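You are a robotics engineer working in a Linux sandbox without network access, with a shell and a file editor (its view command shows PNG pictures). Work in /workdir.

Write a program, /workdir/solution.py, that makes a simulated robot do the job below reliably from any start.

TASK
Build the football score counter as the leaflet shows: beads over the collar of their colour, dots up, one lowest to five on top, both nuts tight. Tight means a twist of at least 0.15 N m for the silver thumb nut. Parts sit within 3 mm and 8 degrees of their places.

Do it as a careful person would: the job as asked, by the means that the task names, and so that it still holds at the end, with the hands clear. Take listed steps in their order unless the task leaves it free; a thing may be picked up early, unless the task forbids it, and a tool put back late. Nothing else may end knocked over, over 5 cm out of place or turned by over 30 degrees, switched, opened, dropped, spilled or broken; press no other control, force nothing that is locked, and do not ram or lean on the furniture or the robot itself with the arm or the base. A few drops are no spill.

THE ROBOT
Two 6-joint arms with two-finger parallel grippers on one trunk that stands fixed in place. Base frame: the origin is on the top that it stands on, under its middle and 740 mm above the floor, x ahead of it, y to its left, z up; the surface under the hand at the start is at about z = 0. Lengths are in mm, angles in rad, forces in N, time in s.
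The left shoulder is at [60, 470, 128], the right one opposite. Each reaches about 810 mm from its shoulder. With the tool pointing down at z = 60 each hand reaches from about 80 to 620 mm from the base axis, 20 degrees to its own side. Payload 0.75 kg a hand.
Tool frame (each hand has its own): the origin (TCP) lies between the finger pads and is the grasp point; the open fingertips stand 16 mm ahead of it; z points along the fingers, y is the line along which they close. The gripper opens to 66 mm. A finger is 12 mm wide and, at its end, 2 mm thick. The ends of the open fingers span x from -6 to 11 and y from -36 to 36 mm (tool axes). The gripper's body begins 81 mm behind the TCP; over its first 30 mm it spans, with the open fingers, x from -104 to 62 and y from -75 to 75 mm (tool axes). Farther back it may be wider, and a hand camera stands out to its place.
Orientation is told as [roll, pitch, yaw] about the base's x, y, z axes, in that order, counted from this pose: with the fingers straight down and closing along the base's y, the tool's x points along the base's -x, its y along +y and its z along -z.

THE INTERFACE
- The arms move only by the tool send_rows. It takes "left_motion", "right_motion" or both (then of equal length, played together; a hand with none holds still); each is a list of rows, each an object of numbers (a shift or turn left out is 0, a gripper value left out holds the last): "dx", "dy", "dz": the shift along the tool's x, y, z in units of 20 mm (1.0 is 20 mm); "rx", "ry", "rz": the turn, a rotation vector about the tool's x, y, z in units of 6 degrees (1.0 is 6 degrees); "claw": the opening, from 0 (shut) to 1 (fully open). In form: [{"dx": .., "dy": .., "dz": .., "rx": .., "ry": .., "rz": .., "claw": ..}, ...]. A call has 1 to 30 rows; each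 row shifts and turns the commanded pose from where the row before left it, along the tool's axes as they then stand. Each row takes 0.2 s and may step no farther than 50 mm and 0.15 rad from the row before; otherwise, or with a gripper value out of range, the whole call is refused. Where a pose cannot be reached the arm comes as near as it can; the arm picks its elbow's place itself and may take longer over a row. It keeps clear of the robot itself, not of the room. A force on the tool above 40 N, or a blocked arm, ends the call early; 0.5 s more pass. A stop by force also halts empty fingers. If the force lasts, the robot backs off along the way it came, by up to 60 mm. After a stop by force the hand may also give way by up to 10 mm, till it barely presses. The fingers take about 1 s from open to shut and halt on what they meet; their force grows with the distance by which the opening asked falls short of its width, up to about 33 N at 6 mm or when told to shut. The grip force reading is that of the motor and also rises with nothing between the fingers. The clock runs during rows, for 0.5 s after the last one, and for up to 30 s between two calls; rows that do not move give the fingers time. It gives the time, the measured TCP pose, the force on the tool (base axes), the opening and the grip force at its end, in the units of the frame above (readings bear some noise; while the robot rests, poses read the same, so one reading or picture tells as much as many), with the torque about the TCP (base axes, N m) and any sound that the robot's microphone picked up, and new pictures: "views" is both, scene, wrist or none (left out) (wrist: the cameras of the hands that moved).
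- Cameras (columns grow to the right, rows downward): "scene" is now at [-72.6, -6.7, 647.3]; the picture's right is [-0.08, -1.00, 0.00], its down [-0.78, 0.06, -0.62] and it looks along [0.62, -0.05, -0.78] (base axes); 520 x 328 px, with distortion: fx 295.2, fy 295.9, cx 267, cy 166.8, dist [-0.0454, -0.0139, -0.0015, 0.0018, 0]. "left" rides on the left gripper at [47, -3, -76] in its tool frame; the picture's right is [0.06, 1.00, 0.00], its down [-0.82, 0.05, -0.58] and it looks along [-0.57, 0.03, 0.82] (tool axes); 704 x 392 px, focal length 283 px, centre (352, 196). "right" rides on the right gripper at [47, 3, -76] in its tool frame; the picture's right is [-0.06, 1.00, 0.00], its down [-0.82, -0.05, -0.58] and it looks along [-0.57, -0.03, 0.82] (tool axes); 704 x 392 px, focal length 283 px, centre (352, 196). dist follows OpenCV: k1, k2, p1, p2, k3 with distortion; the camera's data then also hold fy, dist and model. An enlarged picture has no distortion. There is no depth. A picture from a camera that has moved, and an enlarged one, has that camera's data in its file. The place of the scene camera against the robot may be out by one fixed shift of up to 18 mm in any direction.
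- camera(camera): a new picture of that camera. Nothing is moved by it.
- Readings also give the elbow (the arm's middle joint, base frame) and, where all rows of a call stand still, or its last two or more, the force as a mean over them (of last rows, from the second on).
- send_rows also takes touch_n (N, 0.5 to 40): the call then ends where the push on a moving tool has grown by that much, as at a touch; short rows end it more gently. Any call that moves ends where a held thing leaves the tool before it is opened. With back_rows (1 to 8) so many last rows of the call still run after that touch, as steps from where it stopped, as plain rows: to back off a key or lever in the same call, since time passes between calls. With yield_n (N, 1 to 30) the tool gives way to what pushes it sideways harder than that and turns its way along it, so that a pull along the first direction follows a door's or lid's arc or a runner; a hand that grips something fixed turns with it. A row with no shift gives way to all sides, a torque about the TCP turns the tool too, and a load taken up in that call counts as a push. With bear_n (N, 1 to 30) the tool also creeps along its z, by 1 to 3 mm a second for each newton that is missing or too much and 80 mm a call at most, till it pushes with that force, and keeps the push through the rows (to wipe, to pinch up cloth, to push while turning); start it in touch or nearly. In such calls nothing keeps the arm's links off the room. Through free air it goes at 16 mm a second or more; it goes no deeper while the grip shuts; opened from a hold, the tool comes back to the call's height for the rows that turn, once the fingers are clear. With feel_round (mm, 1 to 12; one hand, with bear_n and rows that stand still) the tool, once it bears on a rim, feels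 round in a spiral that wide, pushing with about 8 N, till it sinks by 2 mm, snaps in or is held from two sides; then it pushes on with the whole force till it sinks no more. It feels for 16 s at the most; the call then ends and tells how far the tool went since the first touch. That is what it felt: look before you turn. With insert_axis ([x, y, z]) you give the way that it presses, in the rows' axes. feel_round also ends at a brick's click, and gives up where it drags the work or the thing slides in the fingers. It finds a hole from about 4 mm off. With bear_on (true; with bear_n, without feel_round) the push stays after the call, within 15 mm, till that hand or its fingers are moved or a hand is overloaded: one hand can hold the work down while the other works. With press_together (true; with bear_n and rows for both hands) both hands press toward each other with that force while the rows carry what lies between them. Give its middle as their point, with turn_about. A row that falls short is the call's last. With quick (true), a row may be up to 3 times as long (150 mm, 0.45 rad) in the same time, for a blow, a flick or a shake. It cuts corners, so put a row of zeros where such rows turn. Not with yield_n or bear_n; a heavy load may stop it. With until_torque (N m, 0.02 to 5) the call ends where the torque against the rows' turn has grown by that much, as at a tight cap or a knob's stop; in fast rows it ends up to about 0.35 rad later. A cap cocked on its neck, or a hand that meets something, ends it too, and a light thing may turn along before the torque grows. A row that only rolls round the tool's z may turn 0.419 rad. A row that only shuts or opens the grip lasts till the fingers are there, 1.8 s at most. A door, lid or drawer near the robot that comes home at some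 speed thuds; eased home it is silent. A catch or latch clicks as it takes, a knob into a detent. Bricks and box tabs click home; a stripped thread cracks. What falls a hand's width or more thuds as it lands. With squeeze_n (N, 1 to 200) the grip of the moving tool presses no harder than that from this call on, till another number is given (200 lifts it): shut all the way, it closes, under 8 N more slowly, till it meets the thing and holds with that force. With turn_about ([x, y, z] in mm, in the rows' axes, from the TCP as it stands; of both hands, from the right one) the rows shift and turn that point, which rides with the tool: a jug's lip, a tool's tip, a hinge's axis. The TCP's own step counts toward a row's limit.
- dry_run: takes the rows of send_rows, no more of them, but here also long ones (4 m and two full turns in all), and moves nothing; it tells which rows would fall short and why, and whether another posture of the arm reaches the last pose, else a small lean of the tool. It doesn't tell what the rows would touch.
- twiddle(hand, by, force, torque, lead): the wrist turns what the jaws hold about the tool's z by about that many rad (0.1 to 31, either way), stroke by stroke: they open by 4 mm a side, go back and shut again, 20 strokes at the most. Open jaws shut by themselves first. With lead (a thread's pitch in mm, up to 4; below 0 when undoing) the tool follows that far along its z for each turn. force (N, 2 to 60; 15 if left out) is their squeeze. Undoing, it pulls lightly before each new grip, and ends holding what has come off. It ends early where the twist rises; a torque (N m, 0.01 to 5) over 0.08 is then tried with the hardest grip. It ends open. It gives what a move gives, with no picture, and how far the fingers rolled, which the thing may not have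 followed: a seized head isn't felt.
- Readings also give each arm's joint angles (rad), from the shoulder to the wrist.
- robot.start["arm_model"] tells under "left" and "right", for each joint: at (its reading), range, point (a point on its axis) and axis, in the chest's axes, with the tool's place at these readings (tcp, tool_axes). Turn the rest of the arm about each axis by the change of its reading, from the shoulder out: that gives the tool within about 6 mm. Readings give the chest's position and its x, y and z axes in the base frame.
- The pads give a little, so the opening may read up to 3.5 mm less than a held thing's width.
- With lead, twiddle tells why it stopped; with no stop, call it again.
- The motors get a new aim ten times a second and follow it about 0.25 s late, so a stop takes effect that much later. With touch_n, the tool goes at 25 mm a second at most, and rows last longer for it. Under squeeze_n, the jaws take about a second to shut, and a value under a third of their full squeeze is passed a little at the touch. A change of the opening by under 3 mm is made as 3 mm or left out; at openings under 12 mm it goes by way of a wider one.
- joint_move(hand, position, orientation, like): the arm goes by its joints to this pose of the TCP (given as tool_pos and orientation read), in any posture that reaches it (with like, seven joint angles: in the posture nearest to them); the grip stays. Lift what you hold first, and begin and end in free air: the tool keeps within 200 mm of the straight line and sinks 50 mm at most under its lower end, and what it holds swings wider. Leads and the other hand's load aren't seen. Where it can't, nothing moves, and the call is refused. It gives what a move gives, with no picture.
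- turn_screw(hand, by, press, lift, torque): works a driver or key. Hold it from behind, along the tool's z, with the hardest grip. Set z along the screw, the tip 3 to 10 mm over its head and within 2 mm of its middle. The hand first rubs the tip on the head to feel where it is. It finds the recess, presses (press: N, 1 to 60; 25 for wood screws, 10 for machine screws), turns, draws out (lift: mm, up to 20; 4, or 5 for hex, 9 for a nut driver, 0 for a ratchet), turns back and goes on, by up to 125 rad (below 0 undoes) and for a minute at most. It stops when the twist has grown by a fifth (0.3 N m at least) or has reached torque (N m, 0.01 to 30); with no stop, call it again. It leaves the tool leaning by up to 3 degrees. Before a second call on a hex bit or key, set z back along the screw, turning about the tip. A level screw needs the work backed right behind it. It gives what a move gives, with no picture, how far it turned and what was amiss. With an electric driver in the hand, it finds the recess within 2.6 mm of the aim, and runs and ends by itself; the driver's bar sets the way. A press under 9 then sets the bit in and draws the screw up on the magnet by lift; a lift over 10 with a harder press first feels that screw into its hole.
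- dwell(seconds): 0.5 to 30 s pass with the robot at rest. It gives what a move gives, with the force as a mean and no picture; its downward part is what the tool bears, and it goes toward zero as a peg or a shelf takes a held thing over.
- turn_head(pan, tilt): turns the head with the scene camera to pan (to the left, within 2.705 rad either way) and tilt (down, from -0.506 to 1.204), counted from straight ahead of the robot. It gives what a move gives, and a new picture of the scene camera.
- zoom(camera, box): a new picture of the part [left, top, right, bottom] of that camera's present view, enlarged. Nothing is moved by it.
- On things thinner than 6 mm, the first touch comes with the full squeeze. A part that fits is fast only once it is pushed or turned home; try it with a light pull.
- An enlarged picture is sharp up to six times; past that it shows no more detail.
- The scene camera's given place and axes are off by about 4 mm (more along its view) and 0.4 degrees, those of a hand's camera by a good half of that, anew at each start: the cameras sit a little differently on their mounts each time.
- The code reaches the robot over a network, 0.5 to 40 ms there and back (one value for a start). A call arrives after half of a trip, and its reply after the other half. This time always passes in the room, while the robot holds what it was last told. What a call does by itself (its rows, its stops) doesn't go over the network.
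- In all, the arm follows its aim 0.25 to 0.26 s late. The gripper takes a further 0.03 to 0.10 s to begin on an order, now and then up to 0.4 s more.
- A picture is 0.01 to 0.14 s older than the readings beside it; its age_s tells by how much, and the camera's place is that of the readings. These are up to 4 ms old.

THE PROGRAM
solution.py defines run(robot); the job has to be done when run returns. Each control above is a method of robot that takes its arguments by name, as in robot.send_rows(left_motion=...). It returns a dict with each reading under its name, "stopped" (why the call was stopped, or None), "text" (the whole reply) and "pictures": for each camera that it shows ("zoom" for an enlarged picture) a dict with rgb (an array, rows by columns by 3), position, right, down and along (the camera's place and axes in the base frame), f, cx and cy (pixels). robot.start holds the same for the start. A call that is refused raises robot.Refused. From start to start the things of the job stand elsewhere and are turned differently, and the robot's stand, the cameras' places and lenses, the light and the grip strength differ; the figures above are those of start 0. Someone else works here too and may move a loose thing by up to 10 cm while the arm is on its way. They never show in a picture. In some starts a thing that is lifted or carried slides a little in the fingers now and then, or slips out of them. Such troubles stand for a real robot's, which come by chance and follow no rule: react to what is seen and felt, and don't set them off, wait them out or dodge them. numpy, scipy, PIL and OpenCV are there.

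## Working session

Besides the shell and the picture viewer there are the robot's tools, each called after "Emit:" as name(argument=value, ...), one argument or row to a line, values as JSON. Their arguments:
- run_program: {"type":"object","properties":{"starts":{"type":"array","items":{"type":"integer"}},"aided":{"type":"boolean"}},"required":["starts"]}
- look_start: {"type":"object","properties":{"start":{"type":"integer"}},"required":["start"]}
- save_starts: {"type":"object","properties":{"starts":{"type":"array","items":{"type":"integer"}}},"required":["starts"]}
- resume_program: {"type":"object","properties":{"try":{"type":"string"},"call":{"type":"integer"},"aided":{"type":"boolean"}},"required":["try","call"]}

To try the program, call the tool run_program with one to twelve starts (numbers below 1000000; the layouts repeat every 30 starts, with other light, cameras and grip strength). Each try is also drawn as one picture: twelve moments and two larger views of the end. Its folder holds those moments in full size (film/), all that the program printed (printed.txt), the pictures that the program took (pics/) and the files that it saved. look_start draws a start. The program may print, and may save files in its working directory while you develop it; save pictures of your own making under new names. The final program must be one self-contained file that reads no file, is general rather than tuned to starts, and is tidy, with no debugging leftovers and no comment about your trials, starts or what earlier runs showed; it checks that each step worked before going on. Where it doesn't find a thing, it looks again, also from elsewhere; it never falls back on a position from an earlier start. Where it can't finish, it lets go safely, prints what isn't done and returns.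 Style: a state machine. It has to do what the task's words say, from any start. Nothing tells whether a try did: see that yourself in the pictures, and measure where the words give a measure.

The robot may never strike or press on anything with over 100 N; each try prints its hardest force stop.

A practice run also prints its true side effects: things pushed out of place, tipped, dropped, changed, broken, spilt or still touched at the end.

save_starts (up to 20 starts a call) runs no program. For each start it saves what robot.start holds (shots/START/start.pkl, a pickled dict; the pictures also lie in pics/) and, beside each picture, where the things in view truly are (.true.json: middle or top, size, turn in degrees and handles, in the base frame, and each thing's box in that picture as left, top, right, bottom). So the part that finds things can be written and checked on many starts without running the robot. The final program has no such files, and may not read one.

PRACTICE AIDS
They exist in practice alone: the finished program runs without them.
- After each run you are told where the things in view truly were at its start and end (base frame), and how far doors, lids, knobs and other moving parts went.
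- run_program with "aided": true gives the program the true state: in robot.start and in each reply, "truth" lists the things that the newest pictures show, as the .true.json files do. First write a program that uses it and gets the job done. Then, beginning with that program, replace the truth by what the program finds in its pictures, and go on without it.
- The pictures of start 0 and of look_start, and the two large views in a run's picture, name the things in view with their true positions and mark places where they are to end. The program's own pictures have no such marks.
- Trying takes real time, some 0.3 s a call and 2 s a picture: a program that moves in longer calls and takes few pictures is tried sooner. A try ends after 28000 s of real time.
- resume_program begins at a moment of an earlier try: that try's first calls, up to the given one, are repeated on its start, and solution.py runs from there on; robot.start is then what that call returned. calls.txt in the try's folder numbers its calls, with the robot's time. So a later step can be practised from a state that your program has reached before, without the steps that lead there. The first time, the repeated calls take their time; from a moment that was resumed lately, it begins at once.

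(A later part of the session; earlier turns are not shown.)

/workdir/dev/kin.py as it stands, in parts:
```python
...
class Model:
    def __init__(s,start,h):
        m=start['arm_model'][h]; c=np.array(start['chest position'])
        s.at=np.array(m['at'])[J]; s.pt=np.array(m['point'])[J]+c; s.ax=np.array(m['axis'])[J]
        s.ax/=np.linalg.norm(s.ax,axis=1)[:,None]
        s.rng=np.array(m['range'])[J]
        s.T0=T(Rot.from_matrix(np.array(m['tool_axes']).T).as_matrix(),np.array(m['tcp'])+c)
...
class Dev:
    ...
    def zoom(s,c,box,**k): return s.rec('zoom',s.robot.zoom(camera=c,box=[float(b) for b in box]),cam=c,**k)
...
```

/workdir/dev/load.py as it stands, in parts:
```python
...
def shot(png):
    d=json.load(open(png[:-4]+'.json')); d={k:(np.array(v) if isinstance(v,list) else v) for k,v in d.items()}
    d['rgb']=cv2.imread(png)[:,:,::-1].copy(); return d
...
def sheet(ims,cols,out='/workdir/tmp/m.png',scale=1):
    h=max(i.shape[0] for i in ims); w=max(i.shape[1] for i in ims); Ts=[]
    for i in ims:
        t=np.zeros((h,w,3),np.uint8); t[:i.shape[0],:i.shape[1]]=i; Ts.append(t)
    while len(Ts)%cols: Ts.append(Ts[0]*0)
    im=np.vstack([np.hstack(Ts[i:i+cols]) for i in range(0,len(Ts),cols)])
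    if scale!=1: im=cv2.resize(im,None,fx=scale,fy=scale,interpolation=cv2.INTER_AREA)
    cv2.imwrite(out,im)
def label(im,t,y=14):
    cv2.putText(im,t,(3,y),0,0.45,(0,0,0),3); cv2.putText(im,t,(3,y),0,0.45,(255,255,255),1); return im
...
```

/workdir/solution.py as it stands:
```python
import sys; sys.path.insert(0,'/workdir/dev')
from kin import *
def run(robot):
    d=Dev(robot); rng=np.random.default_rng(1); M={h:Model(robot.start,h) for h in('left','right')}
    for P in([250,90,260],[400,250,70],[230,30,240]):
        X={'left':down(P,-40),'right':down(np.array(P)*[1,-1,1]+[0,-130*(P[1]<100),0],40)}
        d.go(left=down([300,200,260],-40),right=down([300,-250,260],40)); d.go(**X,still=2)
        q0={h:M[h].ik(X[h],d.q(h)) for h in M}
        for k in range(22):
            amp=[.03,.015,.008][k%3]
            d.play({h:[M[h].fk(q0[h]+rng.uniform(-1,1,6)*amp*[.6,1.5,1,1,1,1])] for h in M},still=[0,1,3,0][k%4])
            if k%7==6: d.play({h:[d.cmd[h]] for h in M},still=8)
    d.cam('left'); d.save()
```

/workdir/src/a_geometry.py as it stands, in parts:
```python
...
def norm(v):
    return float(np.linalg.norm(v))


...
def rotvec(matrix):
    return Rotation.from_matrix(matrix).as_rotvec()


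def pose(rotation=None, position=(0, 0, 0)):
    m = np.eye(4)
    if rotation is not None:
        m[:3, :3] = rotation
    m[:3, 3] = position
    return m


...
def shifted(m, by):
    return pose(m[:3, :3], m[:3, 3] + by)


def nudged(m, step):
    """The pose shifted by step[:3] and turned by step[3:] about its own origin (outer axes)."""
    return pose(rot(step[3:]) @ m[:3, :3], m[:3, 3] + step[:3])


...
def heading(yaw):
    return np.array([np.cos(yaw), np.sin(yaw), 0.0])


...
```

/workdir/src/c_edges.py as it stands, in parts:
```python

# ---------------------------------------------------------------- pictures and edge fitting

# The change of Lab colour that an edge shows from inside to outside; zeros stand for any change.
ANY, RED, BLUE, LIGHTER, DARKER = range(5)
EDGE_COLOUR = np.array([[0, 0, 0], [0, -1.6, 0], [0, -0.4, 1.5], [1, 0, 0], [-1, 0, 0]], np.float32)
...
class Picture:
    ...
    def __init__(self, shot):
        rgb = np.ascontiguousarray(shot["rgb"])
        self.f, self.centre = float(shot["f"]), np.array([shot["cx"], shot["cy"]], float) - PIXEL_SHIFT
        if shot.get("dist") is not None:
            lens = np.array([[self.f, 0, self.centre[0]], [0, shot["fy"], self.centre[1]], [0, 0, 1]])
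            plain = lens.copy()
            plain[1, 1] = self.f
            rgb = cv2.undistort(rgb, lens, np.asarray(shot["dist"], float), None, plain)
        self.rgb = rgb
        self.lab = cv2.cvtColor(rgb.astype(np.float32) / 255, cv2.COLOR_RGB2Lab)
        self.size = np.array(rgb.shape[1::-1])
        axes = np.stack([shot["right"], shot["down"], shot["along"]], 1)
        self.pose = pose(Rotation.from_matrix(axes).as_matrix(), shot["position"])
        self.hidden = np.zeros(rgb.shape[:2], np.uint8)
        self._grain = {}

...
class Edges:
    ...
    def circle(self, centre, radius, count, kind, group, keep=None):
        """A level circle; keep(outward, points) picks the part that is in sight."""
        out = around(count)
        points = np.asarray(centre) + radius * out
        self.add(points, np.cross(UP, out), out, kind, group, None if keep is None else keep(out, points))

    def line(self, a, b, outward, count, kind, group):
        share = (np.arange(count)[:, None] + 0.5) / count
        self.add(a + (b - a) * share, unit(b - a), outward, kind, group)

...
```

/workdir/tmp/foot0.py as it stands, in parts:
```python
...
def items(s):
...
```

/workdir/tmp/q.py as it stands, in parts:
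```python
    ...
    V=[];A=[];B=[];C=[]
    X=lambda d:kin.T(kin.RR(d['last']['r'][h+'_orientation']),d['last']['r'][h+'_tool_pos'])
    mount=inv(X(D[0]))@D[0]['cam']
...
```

```bash
cd /workdir && mv src/c_edges.py src/b_edges.py && sed -i 's/^ANY, RED, BLUE, LIGHTER, DARKER = range(5)/ANY, RED, BLUE, LIGHTER, DARKER = range(5)/' src/b_edges.py && python - <<'E'
s=open('/workdir/src/b_edges.py').read()
s=s.replace('np.array([shot["cx"], shot["cy"]], float) - PIXEL_SHIFT','np.array([shot["cx"], shot["cy"]], float) - 0.5')
open('/workdir/src/b_edges.py','w').write(s)
E
cat > src/d_arm.py <<'E'

# ---------------------------------------------------------------- the arms

JOINTS = [0, 1, 3, 4, 5, 6]
FULL_OPENING = 66.0
TRAIL = np.array([2.7, 14.0, 7.0, 2.5, 3.5, 3.3]) / 1000    # how far a joint stays behind its aim
# What the readings do not tell: joint offsets, give under load (rad per N m), the camera's mount.
OFFSETS, GIVE, MOUNT = slice(0, 6), slice(6, 12), slice(12, 18)
FAULTS_MEAN = np.r_[np.zeros(6), np.array([0, 0.15, 0.2, 0.5, 0.5, 0]) * RAD, np.zeros(6)]
FAULTS_SPREAD = np.r_[np.array([1, 1, 1, 2, 2, 2, 1e-3, 0.08, 0.1, 0.25, 0.25, 1e-3]) * RAD,
                      np.full(3, 2.5), np.full(3, 0.25 * RAD)]


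class Trouble(Exception):
    """A step did not work out."""


def spin(axis, angles):
    """Rotations about the x, y or z axis (0, 1 or 2) for an array of angles."""
    i, j = (axis + 1) % 3, (axis + 2) % 3
    m = np.zeros(np.shape(angles) + (3, 3))
    m[..., axis, axis] = 1
    m[..., i, i] = m[..., j, j] = np.cos(angles)
    m[..., j, i] = np.sin(angles)
    m[..., i, j] = -m[..., j, i]
    return m


class Linkage:
    """The kinematics of one arm; all methods take arrays of postures or poses."""

    def __init__(self, model, chest):
        point = np.array(model["point"]) + chest
        side = np.sign(model["axis"][0][2])
        self.signs = np.array([side, 1, 1, side, 1, side])
        self.shoulder, upper = point[1], point[3] - point[1]
        self.upper, self.fore = norm(upper), norm(point[5] - point[3])
        self.hand = norm(np.array(model["tcp"]) + chest - point[5])
        self.bend = np.arctan2(upper @ heading(side * model["at"][0]), upper[2]) - model["at"][1]
        self.limits = np.array(model["range"])[JOINTS].T + [[0.12], [-0.12]]
        self.limits[0, 2], self.limits[0, 4] = self.bend + 0.3, 0.25    # clear of the singular postures

    def links(self, q):
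        """Poses of the upper arm (at the shoulder), the forearm (at the elbow) and the tool."""
        q = np.moveaxis(np.asarray(q, float), -1, 0)
        frames = np.zeros((3,) + q.shape[1:] + (4, 4))
        frames[..., 3, 3] = 1
        upper, fore, tool = frames
        swivel = spin(2, q[0])
        upper[..., :3, :3] = swivel @ spin(1, q[1] + self.bend)
        fore[..., :3, :3] = swivel @ spin(1, q[1] + q[2]) @ spin(2, q[3])
        tool[..., :3, :3] = fore[..., :3, :3] @ spin(1, q[4]) @ spin(2, q[5])
        upper[..., :3, 3] = self.shoulder
        fore[..., :3, 3] = self.shoulder + self.upper * upper[..., :3, 2]
        tool[..., :3, 3] = fore[..., :3, 3] + self.fore * fore[..., :3, 2] + self.hand * tool[..., :3, 2]
        return upper, fore, tool

    def tool(self, q):
        return self.links(q)[2]

    def posture(self, tools):
        """Joint angles with the elbow up; a pose out of reach comes out with the arm straight."""
        tools = np.asarray(tools, float)
        x, y, z = np.moveaxis(tools[..., :3, 3] - self.hand * tools[..., :3, 2] - self.shoulder, -1, 0)
        cos = (x * x + y * y + z * z - self.upper ** 2 - self.fore ** 2) / (2 * self.upper * self.fore)
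        elbow = np.arccos(np.clip(cos, -1, 1))
        lean = np.arctan2(np.hypot(x, y), z) - np.arctan2(self.fore * np.sin(elbow),
                                                          self.upper + self.fore * np.cos(elbow))
        swivel = np.arctan2(y, x)
        m = np.swapaxes(spin(2, swivel) @ spin(1, lean + elbow), -1, -2) @ tools[..., :3, :3]
        return np.stack([swivel, lean - self.bend, elbow + self.bend, np.arctan2(m[..., 1, 2], m[..., 0, 2]),
                         np.arccos(np.clip(m[..., 2, 2], -1, 1)), np.arctan2(m[..., 2, 1], -m[..., 2, 0])], -1)

    def allows(self, q, spare=0.0):
        return np.all((q >= self.limits[0] + spare) & (q <= self.limits[1] - spare), -1) & (np.abs(q[..., 3]) < 1.7)

    def loads(self, q):
        """Rough torques (N m) of the arm's weight about its joints."""
        upper, fore, tool = self.links(q)
        elbow = fore[..., :3, 3]
        wrist = elbow + self.fore * fore[..., :3, 2]
        hand = tool[..., :3, 3] - 10 * tool[..., :3, 0] - 120 * tool[..., :3, 2]

        def torque(axis, pivot, *masses):
            return sum((axis * np.cross(at - pivot, -0.00981 * kg * UP)).sum(-1) for kg, at in masses)

        outer = [(0.7, (elbow + wrist) / 2), (0.8, hand)]
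        shoulder = torque(upper[..., :3, 1], self.shoulder, (0.8, (self.shoulder + elbow) / 2), *outer)
        return np.stack([0 * shoulder, shoulder, torque(upper[..., :3, 1], elbow, *outer),
                         torque(fore[..., :3, 2], wrist, outer[1]), torque(fore[..., :3, 1], wrist, outer[1]),
                         0 * shoulder], -1)

    def jacobian(self, q, point):
        """Shift of a point of the tool, and turn of the tool, for a change of each joint."""
        here = self.tool(q) @ pose(None, point)
        return np.stack([gap(here, m @ pose(None, point)) for m in self.tool(q + 1e-5 * np.eye(6))], 1) / 1e-5


def shot_pose(shot):
    axes = np.stack([shot["right"], shot["down"], shot["along"]], 1)
    return pose(Rotation.from_matrix(axes).as_matrix(), shot["position"])


class Arm:
    """One arm. Postures and poses are true ones, that is, corrected by the faults found so far."""

    def __init__(self, robot, name, readings):
        self.robot, self.name, self.readings = robot, name, readings
        self.linkage = Linkage(robot.start["arm_model"][name], np.round(robot.start["chest position"]))
        self.faults = FAULTS_MEAN.copy()
        self.aim = self.read_tool()
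        self.lens = inv(self.aim) @ shot_pose(robot.start["pictures"][name])
        self.load = None

    def read(self, what):
        return self.readings[f"{self.name}_{what}"]

    def read_tool(self):
        return pose(Rotation.from_euler("xyz", self.read("orientation")).as_matrix() @ TOOL_DOWN,
                    self.read("tool_pos"))

    def bending(self, q, faults=None):
        faults = self.faults if faults is None else faults
        return faults[OFFSETS] + faults[GIVE] * self.linkage.loads(q)

    def true_posture(self, read_tool, faults=None):
        q = self.linkage.posture(read_tool)
        return q + self.bending(q, faults)

    def as_read(self, q):
        return q - self.bending(q - self.bending(q))

    def mount(self, faults=None):
        """The camera's pose in the tool's frame."""
        return nudged(self.lens, (self.faults if faults is None else faults)[MOUNT])

    @property
    def posture(self):
        return self.true_posture(self.read_tool())

    @property
    def tool(self):
        return self.linkage.tool(self.posture)

    @property
    def opening(self):
        return float(self.read("opening"))

    def note(self, reply):
        self.readings.update({key: value for key, value in reply.items() if key != "pictures"})
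        return reply

    def send(self, aims, claw=None, **options):
        """Sends the motors through these postures (as read). Tells why it stopped early, if it did."""
        rows = []
        for target in self.linkage.tool(aims):
            step = inv(self.aim) @ target
            values = np.r_[step[:3, 3] / 20, rotvec(step[:3, :3]) / (6 * RAD)]
            rows.append(dict(zip(("dx", "dy", "dz", "rx", "ry", "rz"), map(float, values))))
            self.aim = target
        if claw is not None:
            rows[0]["claw"] = float(np.clip(claw / FULL_OPENING, 0, 1))
        for first in range(0, len(rows), 30):
            reply = self.note(self.robot.send_rows(**{f"{self.name}_motion": rows[first:first + 30]}, **options))
            if reply["stopped"]:
                self.aim = self.read_tool()
                return reply["stopped"]
        return None
E
cat > build.py <<'E'
"""usage: build.py [dev script ...]; with none, the final program (DEV lines stripped)"""
import glob,sys,re
text=''.join(open(f).read().rstrip('\n')+'\n\n' for f in sorted(glob.glob('/workdir/src/*.py'))).rstrip('\n')+'\n'
if len(sys.argv)>1:
    for f in sys.argv[1:]: text+='\n\n'+open(f).read()
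else:
    text=''.join(l for l in text.splitlines(True) if not l.rstrip().endswith('# DEV'))
compile(text,'solution.py','exec')
open('/workdir/solution.py','w').write(text); print(text.count('\n'),'lines')
E
cat > dev/exp1.py <<'E'
import pickle
def run(robot):
    np.set_printoptions(precision=1,suppress=True,linewidth=170)
    rd={k:v for k,v in robot.start.items() if k!='pictures'}
    A=Arm(robot,'left',rd); B=Arm(robot,'right',rd); L=A.linkage
    def qr(a=A): return a.linkage.posture(a.read_tool())
    def jm(X,a=A):
        t=rd['time_s']
        r=a.note(robot.joint_move(hand=a.name,position=X[:3,3].tolist(),orientation=Rotation.from_matrix(X[:3,:3]@TOOL_DOWN).as_euler('xyz').tolist()))
        a.aim=X; print('jm',r['stopped'],round(rd['time_s']-t,1),(a.linkage.posture(X)-qr(a))*1000)
        return r
    def go(q,n,a=A,**k):
        q0=a.linkage.posture(a.aim); return a.send(np.linspace(q0,q,n+1)[1:],**k)
    def probe(tag):
        q=L.posture(A.aim); out=[]
        for s in(1,-1):
            d=np.array([.012,.04,.025,.015,.015,.015])*s
            go(q+d,6); out.append((q+d-qr())*1000)
        go(q,3); print(tag,'mid',(out[0]+out[1])/2,'half',(out[0]-out[1])/2,'tau',L.loads(q)[1:3])
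    print((qr()*L.signs-np.array(rd['left_joint angles'])[JOINTS])*1000)
    go(L.posture(pose(spin(2,-.3)@TOOL_DOWN,[300,300,260])),8); go(B.linkage.posture(pose(spin(2,.2)@TOOL_DOWN,[280,-430,250])),12,B)
    probe('sync')
    X=A.aim; A.aim=nudged(X,np.array([4,-3,5,.01,.01,.01])); probe('unsync')
    r=jm(A.read_tool()); print(r['text'][-300:]); probe('resync')
    for P in([200,330,120],[300,250,100],[420,330,130],[330,200,260],[300,100,250],[330,40,235]):
        go(L.posture(pose(spin(2,-.8)@TOOL_DOWN,P)),12); probe(str(P))
    go(L.posture(pose(spin(2,-.3)@TOOL_DOWN,[300,300,260])),10)
    r=robot.dry_run(left_motion=[{'dx':-20}]); print(r['text'][:500],list(r))
    r=robot.camera(camera='scene'); r=robot.zoom(camera='scene',box=[130,20,390,184])
E
python build.py dev/exp1.py
```

```text
533 lines
```

Emit:
run_program(
  starts=[11],
)

```text
start 11: the program ran to its end; ended at 68 s after 40 calls; force stops 0; side effects: none; picture: runs/011_start11/film.png
truly, at the start (base frame, mm): score counter foot middle [260.0, 20.0, 94.0], turned -90.0 degrees; red number one bead middle [225.0, 137.0, 17.0], turned -124.0 degrees; red number two bead middle [290.0, 335.0, 17.0], turned 53.0 degrees; red number three bead middle [425.0, 209.0, 9.0], turned 6.0 degrees; red number four bead middle [290.0, 170.0, 17.0], turned -166.0 degrees; red number five bead middle [191.0, 237.0, 17.0], turned 93.0 degrees; blue number one bead middle [346.0, -293.0, 17.0], turned 49.0 degrees; blue number two bead middle [321.0, -72.0, 14.0], turned -44.0 degrees; blue number three bead middle [386.0, -223.0, 14.0], turned -148.0 degrees; blue number four bead middle [212.0, -81.0, 17.0], turned 170.0 degrees; blue number five bead middle [233.0, -174.0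, 17.0], turned -65.0 degrees; counter end bar middle [345.0, 230.0, 23.0], turned -90.0 degrees; silver thumb nut middle [385.0, 120.0, 10.0], turned -81.0 degrees; silver thumb nut middle [280.0, -282.0, 18.0], turned 169.0 degrees; blue bead board middle [280.0, -190.0, 4.0], turned -90.0 degrees; score counter leaflet middle [560.0, -52.0, 133.0], turned -87.0 degrees
truly, at the end (base frame, mm): score counter foot middle [260.0, 20.0, 94.0], turned -90.0 degrees; red number one bead middle [225.0, 137.0, 17.0], turned -124.0 degrees; red number two bead middle [290.0, 335.0, 17.0], turned 53.0 degrees; red number three bead middle [425.0, 209.0, 9.0], turned 6.0 degrees; red number four bead middle [290.0, 170.0, 17.0], turned -166.0 degrees; red number five bead middle [191.0, 237.0, 17.0], turned 93.0 degrees; blue number one bead middle [346.0, -293.0, 17.0], turned 49.0 degrees; blue number two bead middle [321.0, -72.0, 14.0], turned -44.0 degrees; blue number three bead middle [386.0, -223.0, 14.0], turned -148.0 degrees; blue number four bead middle [212.0, -81.0, 17.0], turned 170.0 degrees; blue number five bead middle [233.0, -174.0, 17.0], turned -65.0 degrees; counter end bar middle [345.0, 230.0, 23.0], turned -90.0 degrees; silver thumb nut middle [385.0, 120.0, 10.0], turned -81.0 degrees; silver thumb nut middle [280.0, -282.0, 18.0], turned 169.0 degrees; table football ball middle [339.0, -419.0, 22.0], turned 55.0 degrees; small ball dish middle [339.0, -419.0, 10.0], turned -125.0 degrees
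[ 0.5 -0.5  1.4 -0.7 -0.2  0.3]
sync mid [-6.8  6.9 -8.7  7.7  2.9 -7.6] half [ 4.2 16.   5.1  1.4  5.8  7.1] tau [3.4 3.4]
unsync mid [-11.2  30.1 -49.2  10.4  33.2 -20.7] half [ 6.2 13.8  8.3 -1.2  6.1  7.8] tau [3.5 3.4]
jm None 0.8 [ 0.5 -0.3 -1.7 -5.5 -0.8  2.1]
[-0.05, -0.07, 0.01]
right_opening: 65.9
right_grasp_force: 0.1
right_joint angles: [0.169, -0.435, 0.0, 1.934, 0.016, 1.651, -0.031]
right_elbow: [-11.1, -482.1, 424.9]
chest position: [0.1, -0.0, 128.0]
chest axes: [[1.0, 0.0, 0.0], [0.0, 1.0, 0.0], [0.0, 0.0, 1.0]]
head pan, tilt: [-0.155, 0.953]
resync mid [ -0.6 -10.8 -10.2  -1.1   1.1   2.9] half [ 2.2 14.6  8.9  0.2  2.3  4.2] tau [3.3 3.5]
[200, 330, 120] mid [-4.1 -7.1 -6.7 -1.1 -2.  -2.8] half [-3.7 12.6  8.6  2.4  2.9 -3.4] tau [1.7 3.3]
[300, 250, 100] mid [  0.3 -15.4  -4.4   1.8  -1.2   2.1] half [ 3.7 17.2  5.7  3.2  5.6  5.4] tau [4.2 3.1]
[420, 330, 130] mid [  0.8 -24.1  -3.   -0.5  -1.    0.1] half [ 1.1 18.6  7.8  5.4  0.9  2. ] tau [5.2 3.3]
[330, 200, 260] mid [  0.8 -22.9  -4.7  -0.   -2.3  -2.3] half [ 2.  17.9  2.7  2.7  7.6  3.5] tau [5.  3.4]
[300, 100, 250] mid [  1.1 -25.5  -4.7  -0.3  -1.2  -0.5] half [ 4.3 17.6  8.2  0.3  2.5  4.4] tau [6.1 3.4]
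[330, 40, 235] mid [ -0.3 -32.9   0.   -1.2  -2.9   0.4] half [ 0.7 23.2 -1.   4.7  5.7 -0.5] tau [7.5 3.3]
left hand would fall short: row 1 (row 1: joint 5 at its end (1 is at the shoulder); short by 178.0 mm and 0.0 rad; no clear posture reaches the last pose from here) ['stopped', 'text', 'left hand would fall short', 'pictures']
```

```bash
cd /workdir && python - <<'E'
s=open('src/d_arm.py').read()
s=s.replace('''TRAIL = np.array([2.7, 14.0, 7.0, 2.5, 3.5, 3.3]) / 1000    # how far a joint stays behind its aim
''','''# A joint hangs off its aim by SAG for each N m of load, and friction holds it back by TRAIL (rad).
SAG = np.array([0, 4.3, 1.5, 0, 0, 0]) / 1000
TRAIL, TRAIL_GROWTH = np.array([[2.5, 10, 6.5, 2.5, 3.5, 3.3], [0, 1.5, 0, 0, 0, 0]]) / 1000
''')
s=s.replace('''        self.load = None

''','''        self.synced = False
        self.pulling = np.zeros(6)    # the way each joint was last drawn
        self.load = None

''')
s=s[:s.index('    def send(self')]+'''    def sync(self):
        """Gives the motors a known aim, at which the arm stays where it is."""
        q = self.linkage.posture(self.read_tool())
        self.aim, self.pulling = self.linkage.tool(self.lead(q, 0)), np.zeros(6)
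        turn = Rotation.from_matrix(self.aim[:3, :3] @ TOOL_DOWN).as_euler("xyz")
        reply = self.robot.joint_move(hand=self.name, position=self.aim[:3, 3].tolist(), orientation=turn.tolist())
        self.synced = not self.note(reply)["stopped"]

    def lead(self, q, way):
        """The aim that draws each joint to q (as read) in the given way; a way of 0 just holds it."""
        loads = self.linkage.loads(q)
        return q - SAG * loads + way * (TRAIL + TRAIL_GROWTH * np.abs(loads))

    def send(self, aims, claw=None, **options):
        """Sends the motors through these aims. Tells why it stopped early, if it did."""
        rows = []
        for target in self.linkage.tool(aims):
            step = inv(self.aim) @ target
            values = np.r_[step[:3, 3] / 20, rotvec(step[:3, :3]) / (6 * RAD)]
            rows.append(dict(zip(("dx", "dy", "dz", "rx", "ry", "rz"), map(float, values))))
            self.aim = target
        if claw is not None:
            rows[0]["claw"] = float(np.clip(claw / FULL_OPENING, 0, 1))
        for first in range(0, len(rows), 30):
            reply = self.note(self.robot.send_rows(**{f"{self.name}_motion": rows[first:first + 30]}, **options))
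            LOG.append((self.name, aims[:first + 30][-1], self.linkage.posture(self.read_tool()), len(rows), reply["time_s"]))  # DEV
            if reply["stopped"]:
                self.aim, self.synced = self.read_tool(), False
                return reply["stopped"]
        return None

    def follow(self, path, **options):
        """Goes through these postures, one a row, leading each joint by as much as it trails."""
        path = self.as_read(np.asarray(path))
        at, ways = self.linkage.posture(self.read_tool()), []
        for q in path:
            moving = np.abs(q - at) > 0.001
            self.pulling = np.where(moving, np.sign(q - at), self.pulling)
            at = np.where(moving, q, at)
            ways.append(0.8 * self.pulling)
        return self.send(self.lead(path, np.array(ways)), **options)

    def glide(self, goal, speed=60.0, **options):
        """Moves the tool straight to a pose (mm/s)."""
        return self.follow(self.linkage.posture(straight(self.tool, goal, speed)), **options)

    def settle(self, goal, point=(0, 0, 0), aside=0.3, height=0.8, lean=0.6 * RAD, tries=8):
        """Works against friction till a point of the tool is where the pose `goal` has it."""
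        tip = pose(None, point)
        for attempt in range(tries + 1):
            q = self.posture
            miss = gap(self.linkage.tool(q) @ tip, goal @ tip)
            if norm(miss[:2]) < aside and abs(miss[2]) < height and norm(miss[3:]) < lean:
                TRIES.append(attempt)  # DEV
                return True
            if attempt == tries:
                TRIES.append(99)  # DEV
                return False
            step = self.correction(q, miss, point, np.r_[aside, aside, height, np.full(3, lean)])
            way = np.sign(step)
            aim = self.linkage.posture(self.aim)
            fresh = self.lead(self.as_read(q) + step, 0.7 * way)
            aim = np.where(way == 0, aim, np.where(way == self.pulling, aim + step, fresh))
            self.pulling = np.where(way == 0, self.pulling, way)
            self.send(np.linspace(self.linkage.posture(self.aim), aim, 3)[1:])

    def correction(self, q, miss, point, allowed):
        """A joint step that mends the miss with as few joints as will do, the light ones by choice."""
        jacobian, miss = self.linkage.jacobian(q, point) / allowed[:, None], miss / allowed
        best = (np.inf, None)
        for used in map(np.array, itertools.product((False, True), repeat=6)):
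            step = np.zeros(6)
            step[used] = np.linalg.lstsq(jacobian[:, used], miss, rcond=None)[0]
            cost = np.sum((miss - jacobian @ step) ** 2) + used @ [0.25, 0.4, 0.3, 0.1, 0.1, 0.05]
            if used.any() and cost < best[0]:
                best = (cost, step)
        return best[1]


def straight(start, goal, speed):
    """Poses for the rows of a straight move that slows down toward its end."""
    step = gap(start, goal)
    rows = int(np.ceil(max(norm(step[:3]) / speed, norm(step[3:]) / 0.4) * 5 * 1.3)) + 1
    return np.array([nudged(start, share * step) for share in eased(rows)])


def eased(rows):
    """Shares of the way for so many rows, with short steps at both ends."""
    middle = np.arange(rows) + 0.5
    steps = np.minimum(np.minimum(middle / 1.5, (rows - middle) / 2.5), 1)
    return np.cumsum(steps) / steps.sum()


LOG, TRIES = [], []  # DEV
'''
open('src/d_arm.py','w').write(s)
E
cat > dev/exp1.py <<'E'
import pickle
def run(robot):
    np.set_printoptions(precision=1,suppress=True,linewidth=170)
    rd={k:v for k,v in robot.start.items() if k!='pictures'}
    rng=np.random.default_rng(int(rd['left_tool_pos'][0]*10))
    A=Arm(robot,'left',rd); B=Arm(robot,'right',rd); L=A.linkage
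    A.sync(); B.sync()
    A.glide(pose(spin(2,-.3)@TOOL_DOWN,[300,300,260]),120); B.glide(pose(spin(2,.2)@TOOL_DOWN,[280,-430,250]),120)
    out=[]
    for P in([200,330,140],[420,330,140],[330,200,280],[300,100,260],[330,50,245]):
        X=pose(spin(2,-.8)@TOOL_DOWN,P); A.glide(X,120)
        for d in([0,0,0],[25,10,0],[0,0,-15],[-8,0,0],[-17,-10,15],[0,1,0],[1,0,0]):
            X=shifted(X,d); A.glide(X,40); e0=gap(A.tool,X); n=len(LOG); A.settle(X); e=gap(A.tool,X); out.append((P,d,e0,e,n,len(LOG),X))
    print(TRIES); print('first miss rms',np.sqrt(np.mean([o[2]**2 for o in out],0))*[1,1,1,1e3,1e3,1e3])
    pickle.dump((LOG,out),open('log.pkl','wb'))
E
python build.py dev/exp1.py
```

```text
601 lines
```

Emit:
run_program(
  starts=[11,12],
)

```text
start 11: the program ran to its end; ended at 244 s after 232 calls; force stops 0; side effects: none; picture: runs/012_start11/film.png
truly, at the start (base frame, mm): score counter foot middle [260.0, 20.0, 94.0], turned -90.0 degrees; red number one bead middle [225.0, 137.0, 17.0], turned -124.0 degrees; red number two bead middle [290.0, 335.0, 17.0], turned 53.0 degrees; red number three bead middle [425.0, 209.0, 9.0], turned 6.0 degrees; red number four bead middle [290.0, 170.0, 17.0], turned -166.0 degrees; red number five bead middle [191.0, 237.0, 17.0], turned 93.0 degrees; blue number one bead middle [346.0, -293.0, 17.0], turned 49.0 degrees; blue number two bead middle [321.0, -72.0, 14.0], turned -44.0 degrees; blue number three bead middle [386.0, -223.0, 14.0], turned -148.0 degrees; blue number four bead middle [212.0, -81.0, 17.0], turned 170.0 degrees; blue number five bead middle [233.0, -174.0, 17.0], turned -65.0 degrees; counter end bar middle [345.0, 230.0, 23.0], turned -90.0 degrees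; silver thumb nut middle [385.0, 120.0, 10.0], turned -81.0 degrees; silver thumb nut middle [280.0, -282.0, 18.0], turned 169.0 degrees; blue bead board middle [280.0, -190.0, 4.0], turned -90.0 degrees; score counter leaflet middle [560.0, -52.0, 133.0], turned -87.0 degrees
truly, at the end (base frame, mm): score counter foot middle [260.0, 20.0, 94.0], turned -90.0 degrees; red number one bead middle [225.0, 137.0, 17.0], turned -124.0 degrees; red number two bead middle [290.0, 335.0, 17.0], turned 53.0 degrees; red number three bead middle [425.0, 209.0, 9.0], turned 6.0 degrees; red number four bead middle [290.0, 170.0, 17.0], turned -166.0 degrees; red number five bead middle [191.0, 237.0, 17.0], turned 93.0 degrees; blue number one bead middle [346.0, -293.0, 17.0], turned 49.0 degrees; blue number two bead middle [321.0, -72.0, 14.0], turned -44.0 degrees; blue number three bead middle [386.0, -223.0, 14.0], turned -148.0 degrees; blue number four bead middle [212.0, -81.0, 17.0], turned 170.0 degrees; blue number five bead middle [233.0, -174.0, 17.0], turned -65.0 degrees; counter end bar middle [345.0, 230.0, 23.0], turned -90.0 degrees; silver thumb nut middle [385.0, 120.0, 10.0], turned -81.0 degrees; silver thumb nut middle [280.0, -282.0, 18.0], turned 169.0 degrees; table football ball middle [339.0, -419.0, 22.0], turned 55.0 degrees; small ball dish middle [339.0, -419.0, 10.0], turned -125.0 degrees
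[99, 5, 8, 99, 1, 2, 4, 1, 3, 1, 2, 99, 3, 3, 99, 8, 5, 1, 99, 99, 7, 99, 3, 1, 99, 99, 99, 1, 99, 99, 99, 99, 99, 99, 1]
first miss rms [0.9 0.7 1.9 3.7 2.9 2.1]

start 12: the program ran to its end; ended at 251 s after 238 calls; force stops 0; side effects: none; picture: runs/012_start12/film.png
truly, at the start (base frame, mm): score counter foot middle [233.0, -37.0, 94.0], turned 82.0 degrees; red number one bead middle [128.0, 122.0, 14.0], turned 95.0 degrees; red number two bead middle [219.0, 224.0, 17.0], turned -84.0 degrees; red number three bead middle [393.0, 230.0, 9.0], turned -50.0 degrees; red number four bead middle [312.0, 81.0, 17.0], turned 20.0 degrees; red number five bead middle [243.0, 289.0, 17.0], turned -82.0 degrees; blue number one bead middle [213.0, -233.0, 17.0], turned 84.0 degrees; blue number two bead middle [127.0, -333.0, 13.0], turned -41.0 degrees; blue number three bead middle [177.0, -142.0, 17.0], turned 111.0 degrees; blue number four bead middle [247.0, -358.0, 14.0], turned -151.0 degrees; blue number five bead middle [319.0, -234.0, 17.0], turned -115.0 degrees; counter end bar middle [295.0, 180.0, 23.0], turned -90.0 degrees; silver thumb nut middle [380.0, 146.0, 10.0], turned 52.0 degrees; silver thumb nut middle [320.0, -300.0, 18.0], turned 92.0 degrees; red bead board middle [230.0, 180.0, 8.0], turned -90.0 degrees; blue bead board middle [233.0, -240.0, 4.0], turned -89.0 degrees
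truly, at the end (base frame, mm): score counter foot middle [233.0, -37.0, 94.0], turned 82.0 degrees; red number one bead middle [128.0, 122.0, 14.0], turned 95.0 degrees; red number two bead middle [219.0, 224.0, 17.0], turned -84.0 degrees; red number three bead middle [393.0, 230.0, 9.0], turned -50.0 degrees; red number four bead middle [312.0, 81.0, 17.0], turned 20.0 degrees; red number five bead middle [243.0, 289.0, 17.0], turned -82.0 degrees; blue number one bead middle [213.0, -233.0, 17.0], turned 84.0 degrees; blue number two bead middle [127.0, -333.0, 13.0], turned -41.0 degrees; blue number three bead middle [177.0, -142.0, 17.0], turned 111.0 degrees; blue number four bead middle [247.0, -358.0, 14.0], turned -151.0 degrees; blue number five bead middle [319.0, -234.0, 17.0], turned -115.0 degrees; counter end bar middle [295.0, 180.0, 23.0], turned -90.0 degrees; silver thumb nut middle [380.0, 146.0, 10.0], turned 52.0 degrees; silver thumb nut middle [320.0, -300.0, 18.0], turned 92.0 degrees; table football ball middle [357.0, -430.0, 22.0], turned 114.0 degrees; small ball dish middle [357.0, -430.0, 10.0], turned -66.0 degrees
[2, 4, 5, 3, 1, 99, 2, 99, 99, 6, 3, 3, 3, 1, 99, 3, 99, 99, 3, 99, 6, 99, 99, 99, 99, 3, 2, 99, 99, 99, 5, 8, 7, 4, 99]
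first miss rms [0.7 0.5 1.8 3.9 3.9 2.1]
```

```bash
cd /workdir && cat > tmp/sv.py <<'E'
exec(open('/workdir/dev/load.py').read())
np.set_printoptions(precision=1,suppress=True,linewidth=190)
LG,out=pickle.load(open(sys.argv[1]+'/log.pkl','rb')); st=pickle.load(open('shots/11/start.pkl','rb')); L=Linkage(st['arm_model']['left'],np.array([0,0,128]))
for k in map(int,sys.argv[2:]):
    P,d,e0,e,n,m,X=out[k]; g=L.posture(X); g=g-FAULTS_MEAN[GIVE]*L.loads(g); print(P,d)
    for h,a,q,nr,t in LG[n-1:m]: print(' aim',(a-g+SAG*L.loads(g))*1e3,' q',(q-g)*1e3,' xyz',L.tool(q)[:3,3]-L.tool(g)[:3,3])
E
python tmp/sv.py runs/012_start11 11 24 28 30
```

```text
[420, 330, 140] [-17, -10, 15]
 aim [ -2.  -14.    5.1  -2.    2.7  -2.6]  q [-1.5 -1.5  3.8 -1.4 -4.4 -2.2]  xyz [-0.5 -0.7 -0.5]
 aim [ -2.  -14.   -2.7   4.6   4.1  -2.6]  q [-1.4 -1.7  3.6 -0.4  5.4 -2.3]  xyz [-2.2  0.2 -0.4]
 aim [ -2.  -14.   -2.7   7.8  -7.7  -2.6]  q [ 0.  -3.   2.3 -0.1 -1.  -1. ]  xyz [-0.5  0.2  0.5]
 aim [ -2.   10.8  -2.7   7.8 -10.4  -2.6]  q [ -1.6  -3.4   2.4   9.1 -10.1  -3.2]  xyz [1.6 0.6 0.7]
 aim [-2.  12.4 -2.7  1.4 -1.4 -2.6]  q [-1.2 -2.9  0.1  4.4 -8.4 -1.5]  xyz [ 1.6 -0.2  1.2]
 aim [-2.  15.2 -2.7 -0.6  6.5 -2.6]  q [-0.9 -0.3 -1.6 -1.2  5.2 -0.6]  xyz [-0.8 -0.3  0.6]
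 aim [-2.  15.2  4.9  3.5 -3.2 -2.6]  q [-0.9 -0.3 -1.6 -1.2  5.2 -0.6]  xyz [-0.8 -0.3  0.6]
 aim [-2.  15.2  6.9  6.5 -9.2 -2.6]  q [-0.6  0.7 -0.1  0.4 -3.5  0.2]  xyz [ 0.6 -0.4 -0.2]
 aim [-2.  15.2  6.9  7.3  2.2 -2.6]  q [-1.9  0.9 -0.8  8.5  4.4 -5.1]  xyz [-0.3  1.1 -0.1]
[300, 100, 260] [-8, 0, 0]
 aim [ -2.  -15.1   5.2   2.   -3.   -2.6]  q [  5.4  10.9 -12.7  -1.8   7.    8.2]  xyz [ 2.7 -0.3 -1.1]
 aim [ -6.6 -26.   18.    2.  -10.1 -10.3]  q [-1.9 -2.5  3.3 -2.3 -2.8 -8.2]  xyz [-1.2 -0.6  0.1]
 aim [ -6.6 -26.   18.    8.4 -11.5   1.1]  q [-3.2 -3.7  4.7  2.9 -4.3 -2.7]  xyz [-0.9 -0.3  0.2]
 aim [  0.5 -26.   18.    8.4 -13.1   1.1]  q [ 0.8 -5.1  8.9  2.3 -5.   4.2]  xyz [ 0.1  1.2 -0.4]
 aim [  0.5 -26.   18.   -3.5 -18.1  -1.8]  q [  0.3 -10.8  16.6   1.1 -19.3   3.6]  xyz [ 0.3  0.1 -0.1]
 aim [ 0.5 13.6 -4.5 -5.2  2.2 -5.2]  q [ 1.5 -8.6  3.5 -6.3  0.5  0.5]  xyz [-1.5  1.   2.7]
 aim [ 0.5 20.3 -4.5 -1.5 -6.5 -5.2]  q [ 2.3 -0.7 -1.4 -7.2  3.5  0.2]  xyz [-0.7  0.2  0.7]
 aim [  0.5  20.3   6.    0.7 -11.7  -5.2]  q [ 3.   0.8 -1.4 -5.8 -6.9  0.2]  xyz [ 1.1 -1.3  0.1]
 aim [-1.7 20.3  6.   6.5  3.6 -5.2]  q [ 1.9  0.9 -0.   2.2 -0.1 -0.7]  xyz [ 1.1  0.6 -0.4]
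[330, 50, 245] [0, 0, 0]
 aim [-2.  16.9 -5.1  2.   2.6 -2.6]  q [ 0.2 -9.1  6.8 -1.8 -4.5  0.8]  xyz [-0.7  0.6  2.6]
 aim [-2.  22.6 -5.1  3.3 -8.1 -2.6]  q [ 0.1  3.1 -9.3 -1.3 -2.7  0.9]  xyz [ 0.8 -1.6  1.1]
 aim [-2.  22.6 -0.6  4.3  6.5 -2.6]  q [ -1.2   4.2 -11.1   3.3   7.1   1.1]  xyz [ 0.1 -0.1  1. ]
 aim [-2.  22.6  3.5  4.3  3.2 -2.6]  q [-1.   3.2 13.   3.7 -2.6  1.3]  xyz [ 0.   0.3 -5.3]
 aim [-2.  22.6 -9.9  1.   7.  -2.6]  q [-0.9  6.1 -9.9  0.8 10.7  0.5]  xyz [-0.5  0.2 -0.3]
 aim [-2.  22.6 -9.9  4.1  5.7 -2.6]  q [-0.8  3.6 -4.8  0.6  3.9  0.5]  xyz [-0.2 -0.3 -0.5]
 aim [-2.  22.6 -9.9  5.7  5.7 -2.6]  q [-0.8  3.1 -3.   0.6  2.7  0.5]  xyz [-0.2 -0.3 -0.7]
 aim [ -2.   22.6 -11.9   7.4   6.4  -2.6]  q [ -0.8   7.2 -23.6   6.7  17.2  -4.3]  xyz [0.5 0.8 3. ]
 aim [-2.  22.6 -7.8  0.3  7.6  2.2]  q [ -0.5  18.3 -41.    1.9  29.7  -0.7]  xyz [0.1 0.  2.3]
[330, 50, 245] [0, 0, -15]
 aim [ -2.  -16.5   5.2   2.   -3.   -2.6]  q [  0.9  13.  -24.3  -1.1  15.5  -0.4]  xyz [ 0.7 -0.6  0.4]
 aim [ -2.  -29.6  30.3  -4.  -18.9  -2.6]  q [ 0.3 -3.2  7.  -4.8 -3.2 -0. ]  xyz [-0.9 -0.1 -0.4]
 aim [ -2.  -29.6  30.3   1.  -21.5  -2.6]  q [  0.6  -9.2  19.   -1.  -13.7   0.4]  xyz [-0.1  0.3 -0.8]
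 aim [-2.  14.8 -4.2 -3.2  2.1 -2.6]  q [-0.6 -8.7 -0.2 -1.7  2.8  0.1]  xyz [-1.4  0.9  4.4]
 aim [-2.  23.9 -4.2  3.2 -2.3 -2.6]  q [-0.3 -0.7  0.9 -2.6 -0.3  0. ]  xyz [-0.6 -0.3  0.1]
 aim [-2.  23.9 -4.2  6.6 -3.2 -2.6]  q [-0.3  0.4  7.7  1.7 -8.6 -0.7]  xyz [ 0.7 -0.7 -2.4]
 aim [ -2.   23.9 -12.3  -0.9   2.6  -2.6]  q [-0.4  0.7 -8.2 -1.8  2.4  0.2]  xyz [-0.2 -0.7  2. ]
 aim [-2.  23.9  3.8  2.8 -1.9 -2.6]  q [-2.5  2.5 -4.7  2.9  0.8 -0.5]  xyz [-0.2 -0.9  0.1]
 aim [ 0.6 23.9  3.8  2.8  6.1 -2.6]  q [ -2.1  14.6 -22.4   2.9  20.6  -3.2]  xyz [-0.5 -0.2 -1. ]
```

```bash
cd /workdir && cat > tmp/sv2.py <<'E'
exec(open('/workdir/dev/load.py').read())
st=pickle.load(open('shots/11/start.pkl','rb')); L=Linkage(st['arm_model']['left'],np.array([0,0,128]))
ims=[np.full((330,440,3),255,np.uint8) for _ in range(6)]
sc=[8,3,5,7,7,7]
for im,s,j in zip(ims,sc,range(6)):
    for v in range(-70,71,5):
        c=(0,0,0) if v==0 else (225,225,225)
        cv2.line(im,(220+v*s,0),(220+v*s,330),c); cv2.line(im,(0,165-v*s),(440,165-v*s),c)
    label(im,'J%d'%(j+1))
for r,col in zip(sys.argv[1:],[(0,0,255),(255,0,0),(0,150,0)]):
    LG=[l for l in pickle.load(open(r+'/log.pkl','rb'))[0] if l[0]=='left']
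    for (h,a0,q0,_,_),(h,a,q,n,t) in zip(LG,LG[1:]):
        if n>3 or q[2]<.75: continue
        a=a+SAG*L.loads(q)
        for j in range(6): cv2.circle(ims[j],(int(220+(a-q0)[j]*1e3*sc[j]),int(165-(a-q)[j]*1e3*sc[j])),2,col,-1)
sheet(ims,3)
E
python tmp/sv2.py runs/012_start11 runs/012_start12
```

```text
(no output)
```

View /workdir/tmp/m.png

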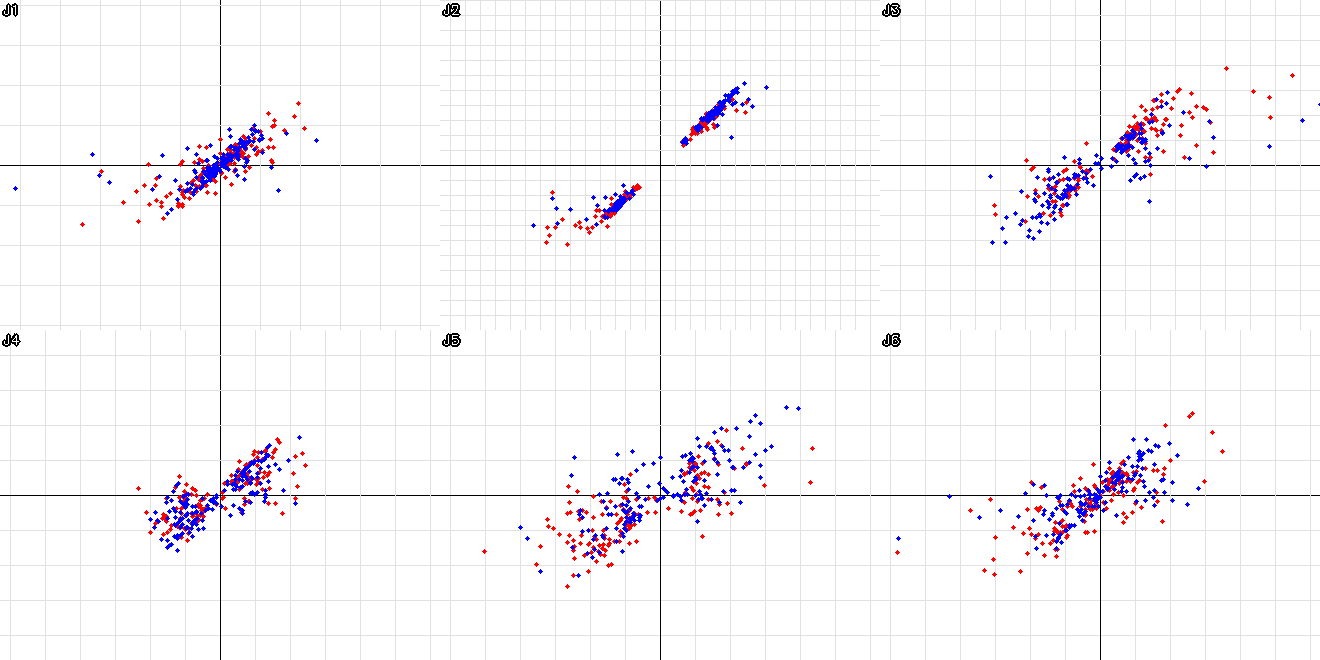

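```bash
cd /workdir && cat > dev/exp1.py <<'E'
import pickle,os
def run(robot):
    rd={k:v for k,v in robot.start.items() if k!='pictures'}
    s=int(os.getcwd().split('start')[-1])
    A=Arm(robot,'left',rd); L=A.linkage
    A.sync()
    A.glide(pose(spin(2,-.6)@TOOL_DOWN,[320,200,260]),120); A.glide(pose(spin(2,-.8)@TOOL_DOWN,[300,130,240]),60)
    q=L.posture(A.aim); out={}
    for j in {11:(0,1,3),12:(2,4,5)}[s]:
        n=len(LOG); st=[.001,.003,.0015,.001,.001,.001][j]
        for k in [1]*25+[-1]*30+[1]*5:
            q=q.copy(); q[j]+=k*st; A.send(q[None])
        out[j]=LOG[n:]
    pickle.dump(out,open('log.pkl','wb'))
E
python build.py dev/exp1.py
cat > tmp/sv3.py <<'E'
exec(open('/workdir/dev/load.py').read())
out={}
for r in sys.argv[1:]: out.update(pickle.load(open(r+'/log.pkl','rb')))
ims=[]
cols=[(0,0,255),(0,160,0),(255,0,0),(200,0,200),(0,160,200),(200,160,0)]
for j in range(6):
    im=np.full((330,440,3),255,np.uint8); A=np.array([l[1] for l in out[j]]); Q=np.array([l[2] for l in out[j]]); s=[7,2.5,5,7,7,7][j]
    for v in range(-70,101,5): cv2.line(im,(0,int(250-v*s)),(440,int(250-v*s)),(225,225,225))
    pl=lambda y,c,t: cv2.polylines(im,[np.c_[np.arange(len(y))*7+10,250-y*1e3*s].astype(np.int32)],False,c,t,cv2.LINE_AA)
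    pl(A[:,j]-A[0,j],(0,0,0),1)
    for i in range(6): pl(Q[:,i]-Q[0,i],cols[i],2 if i==j else 1)
    ims.append(label(im,'J%d'%(j+1)))
sheet(ims,3)
E
```

```text
600 lines
```

Emit:
run_program(
  starts=[11,12],
)

```text
start 11: the program ran to its end; ended at 140 s after 183 calls; force stops 0; side effects: none; picture: runs/013_start11/film.png
truly, at the start (base frame, mm): score counter foot middle [260.0, 20.0, 94.0], turned -90.0 degrees; red number one bead middle [225.0, 137.0, 17.0], turned -124.0 degrees; red number two bead middle [290.0, 335.0, 17.0], turned 53.0 degrees; red number three bead middle [425.0, 209.0, 9.0], turned 6.0 degrees; red number four bead middle [290.0, 170.0, 17.0], turned -166.0 degrees; red number five bead middle [191.0, 237.0, 17.0], turned 93.0 degrees; blue number one bead middle [346.0, -293.0, 17.0], turned 49.0 degrees; blue number two bead middle [321.0, -72.0, 14.0], turned -44.0 degrees; blue number three bead middle [386.0, -223.0, 14.0], turned -148.0 degrees; blue number four bead middle [212.0, -81.0, 17.0], turned 170.0 degrees; blue number five bead middle [233.0, -174.0, 17.0], turned -65.0 degrees; counter end bar middle [345.0, 230.0, 23.0], turned -90.0 degrees; silver thumb nut middle [385.0, 120.0, 10.0], turned -81.0 degrees; silver thumb nut middle [280.0, -282.0, 18.0], turned 169.0 degrees; blue bead board middle [280.0, -190.0, 4.0], turned -90.0 degrees; score counter leaflet middle [560.0, -52.0, 133.0], turned -87.0 degrees
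truly, at the end (base frame, mm): score counter foot middle [260.0, 20.0, 94.0], turned -90.0 degrees; red number one bead middle [225.0, 137.0, 17.0], turned -124.0 degrees; red number two bead middle [290.0, 335.0, 17.0], turned 53.0 degrees; red number three bead middle [425.0, 209.0, 9.0], turned 6.0 degrees; red number four bead middle [290.0, 170.0, 17.0], turned -166.0 degrees; red number five bead middle [191.0, 237.0, 17.0], turned 93.0 degrees; blue number one bead middle [346.0, -293.0, 17.0], turned 49.0 degrees; blue number two bead middle [321.0, -72.0, 14.0], turned -44.0 degrees; blue number three bead middle [386.0, -223.0, 14.0], turned -148.0 degrees; blue number four bead middle [212.0, -81.0, 17.0], turned 170.0 degrees; blue number five bead middle [233.0, -174.0, 17.0], turned -65.0 degrees; counter end bar middle [345.0, 230.0, 23.0], turned -90.0 degrees; silver thumb nut middle [385.0, 120.0, 10.0], turned -81.0 degrees; silver thumb nut middle [280.0, -282.0, 18.0], turned 169.0 degrees; blue bead board middle [280.0, -190.0, 4.0], turned -90.0 degrees; red bead board middle [280.0, 230.0, 8.0], turned -90.0 degrees

start 12: the program ran to its end; ended at 141 s after 183 calls; force stops 0; side effects: none; picture: runs/013_start12/film.png
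truly, at the start (base frame, mm): score counter foot middle [233.0, -37.0, 94.0], turned 82.0 degrees; red number one bead middle [128.0, 122.0, 14.0], turned 95.0 degrees; red number two bead middle [219.0, 224.0, 17.0], turned -84.0 degrees; red number three bead middle [393.0, 230.0, 9.0], turned -50.0 degrees; red number four bead middle [312.0, 81.0, 17.0], turned 20.0 degrees; red number five bead middle [243.0, 289.0, 17.0], turned -82.0 degrees; blue number one bead middle [213.0, -233.0, 17.0], turned 84.0 degrees; blue number two bead middle [127.0, -333.0, 13.0], turned -41.0 degrees; blue number three bead middle [177.0, -142.0, 17.0], turned 111.0 degrees; blue number four bead middle [247.0, -358.0, 14.0], turned -151.0 degrees; blue number five bead middle [319.0, -234.0, 17.0], turned -115.0 degrees; counter end bar middle [295.0, 180.0, 23.0], turned -90.0 degrees; silver thumb nut middle [380.0, 146.0, 10.0], turned 52.0 degrees; silver thumb nut middle [320.0, -300.0, 18.0], turned 92.0 degrees; red bead board middle [230.0, 180.0, 8.0], turned -90.0 degrees; blue bead board middle [233.0, -240.0, 4.0], turned -89.0 degrees
truly, at the end (base frame, mm): score counter foot middle [233.0, -37.0, 94.0], turned 82.0 degrees; red number one bead middle [128.0, 122.0, 14.0], turned 95.0 degrees; red number two bead middle [219.0, 224.0, 17.0], turned -84.0 degrees; red number three bead middle [393.0, 230.0, 9.0], turned -50.0 degrees; red number four bead middle [312.0, 81.0, 17.0], turned 20.0 degrees; red number five bead middle [243.0, 289.0, 17.0], turned -82.0 degrees; blue number one bead middle [213.0, -233.0, 17.0], turned 84.0 degrees; blue number two bead middle [127.0, -333.0, 13.0], turned -41.0 degrees; blue number three bead middle [177.0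, -142.0, 17.0], turned 111.0 degrees; blue number four bead middle [247.0, -358.0, 14.0], turned -151.0 degrees; blue number five bead middle [319.0, -234.0, 17.0], turned -115.0 degrees; counter end bar middle [295.0, 180.0, 23.0], turned -90.0 degrees; silver thumb nut middle [380.0, 146.0, 10.0], turned 52.0 degrees; silver thumb nut middle [320.0, -300.0, 18.0], turned 92.0 degrees; red bead board middle [230.0, 180.0, 8.0], turned -90.0 degrees; blue bead board middle [233.0, -240.0, 4.0], turned -89.0 degrees
```

```bash
cd /workdir && python tmp/sv3.py runs/013_start11 runs/013_start12
```

```text
(no output)
```

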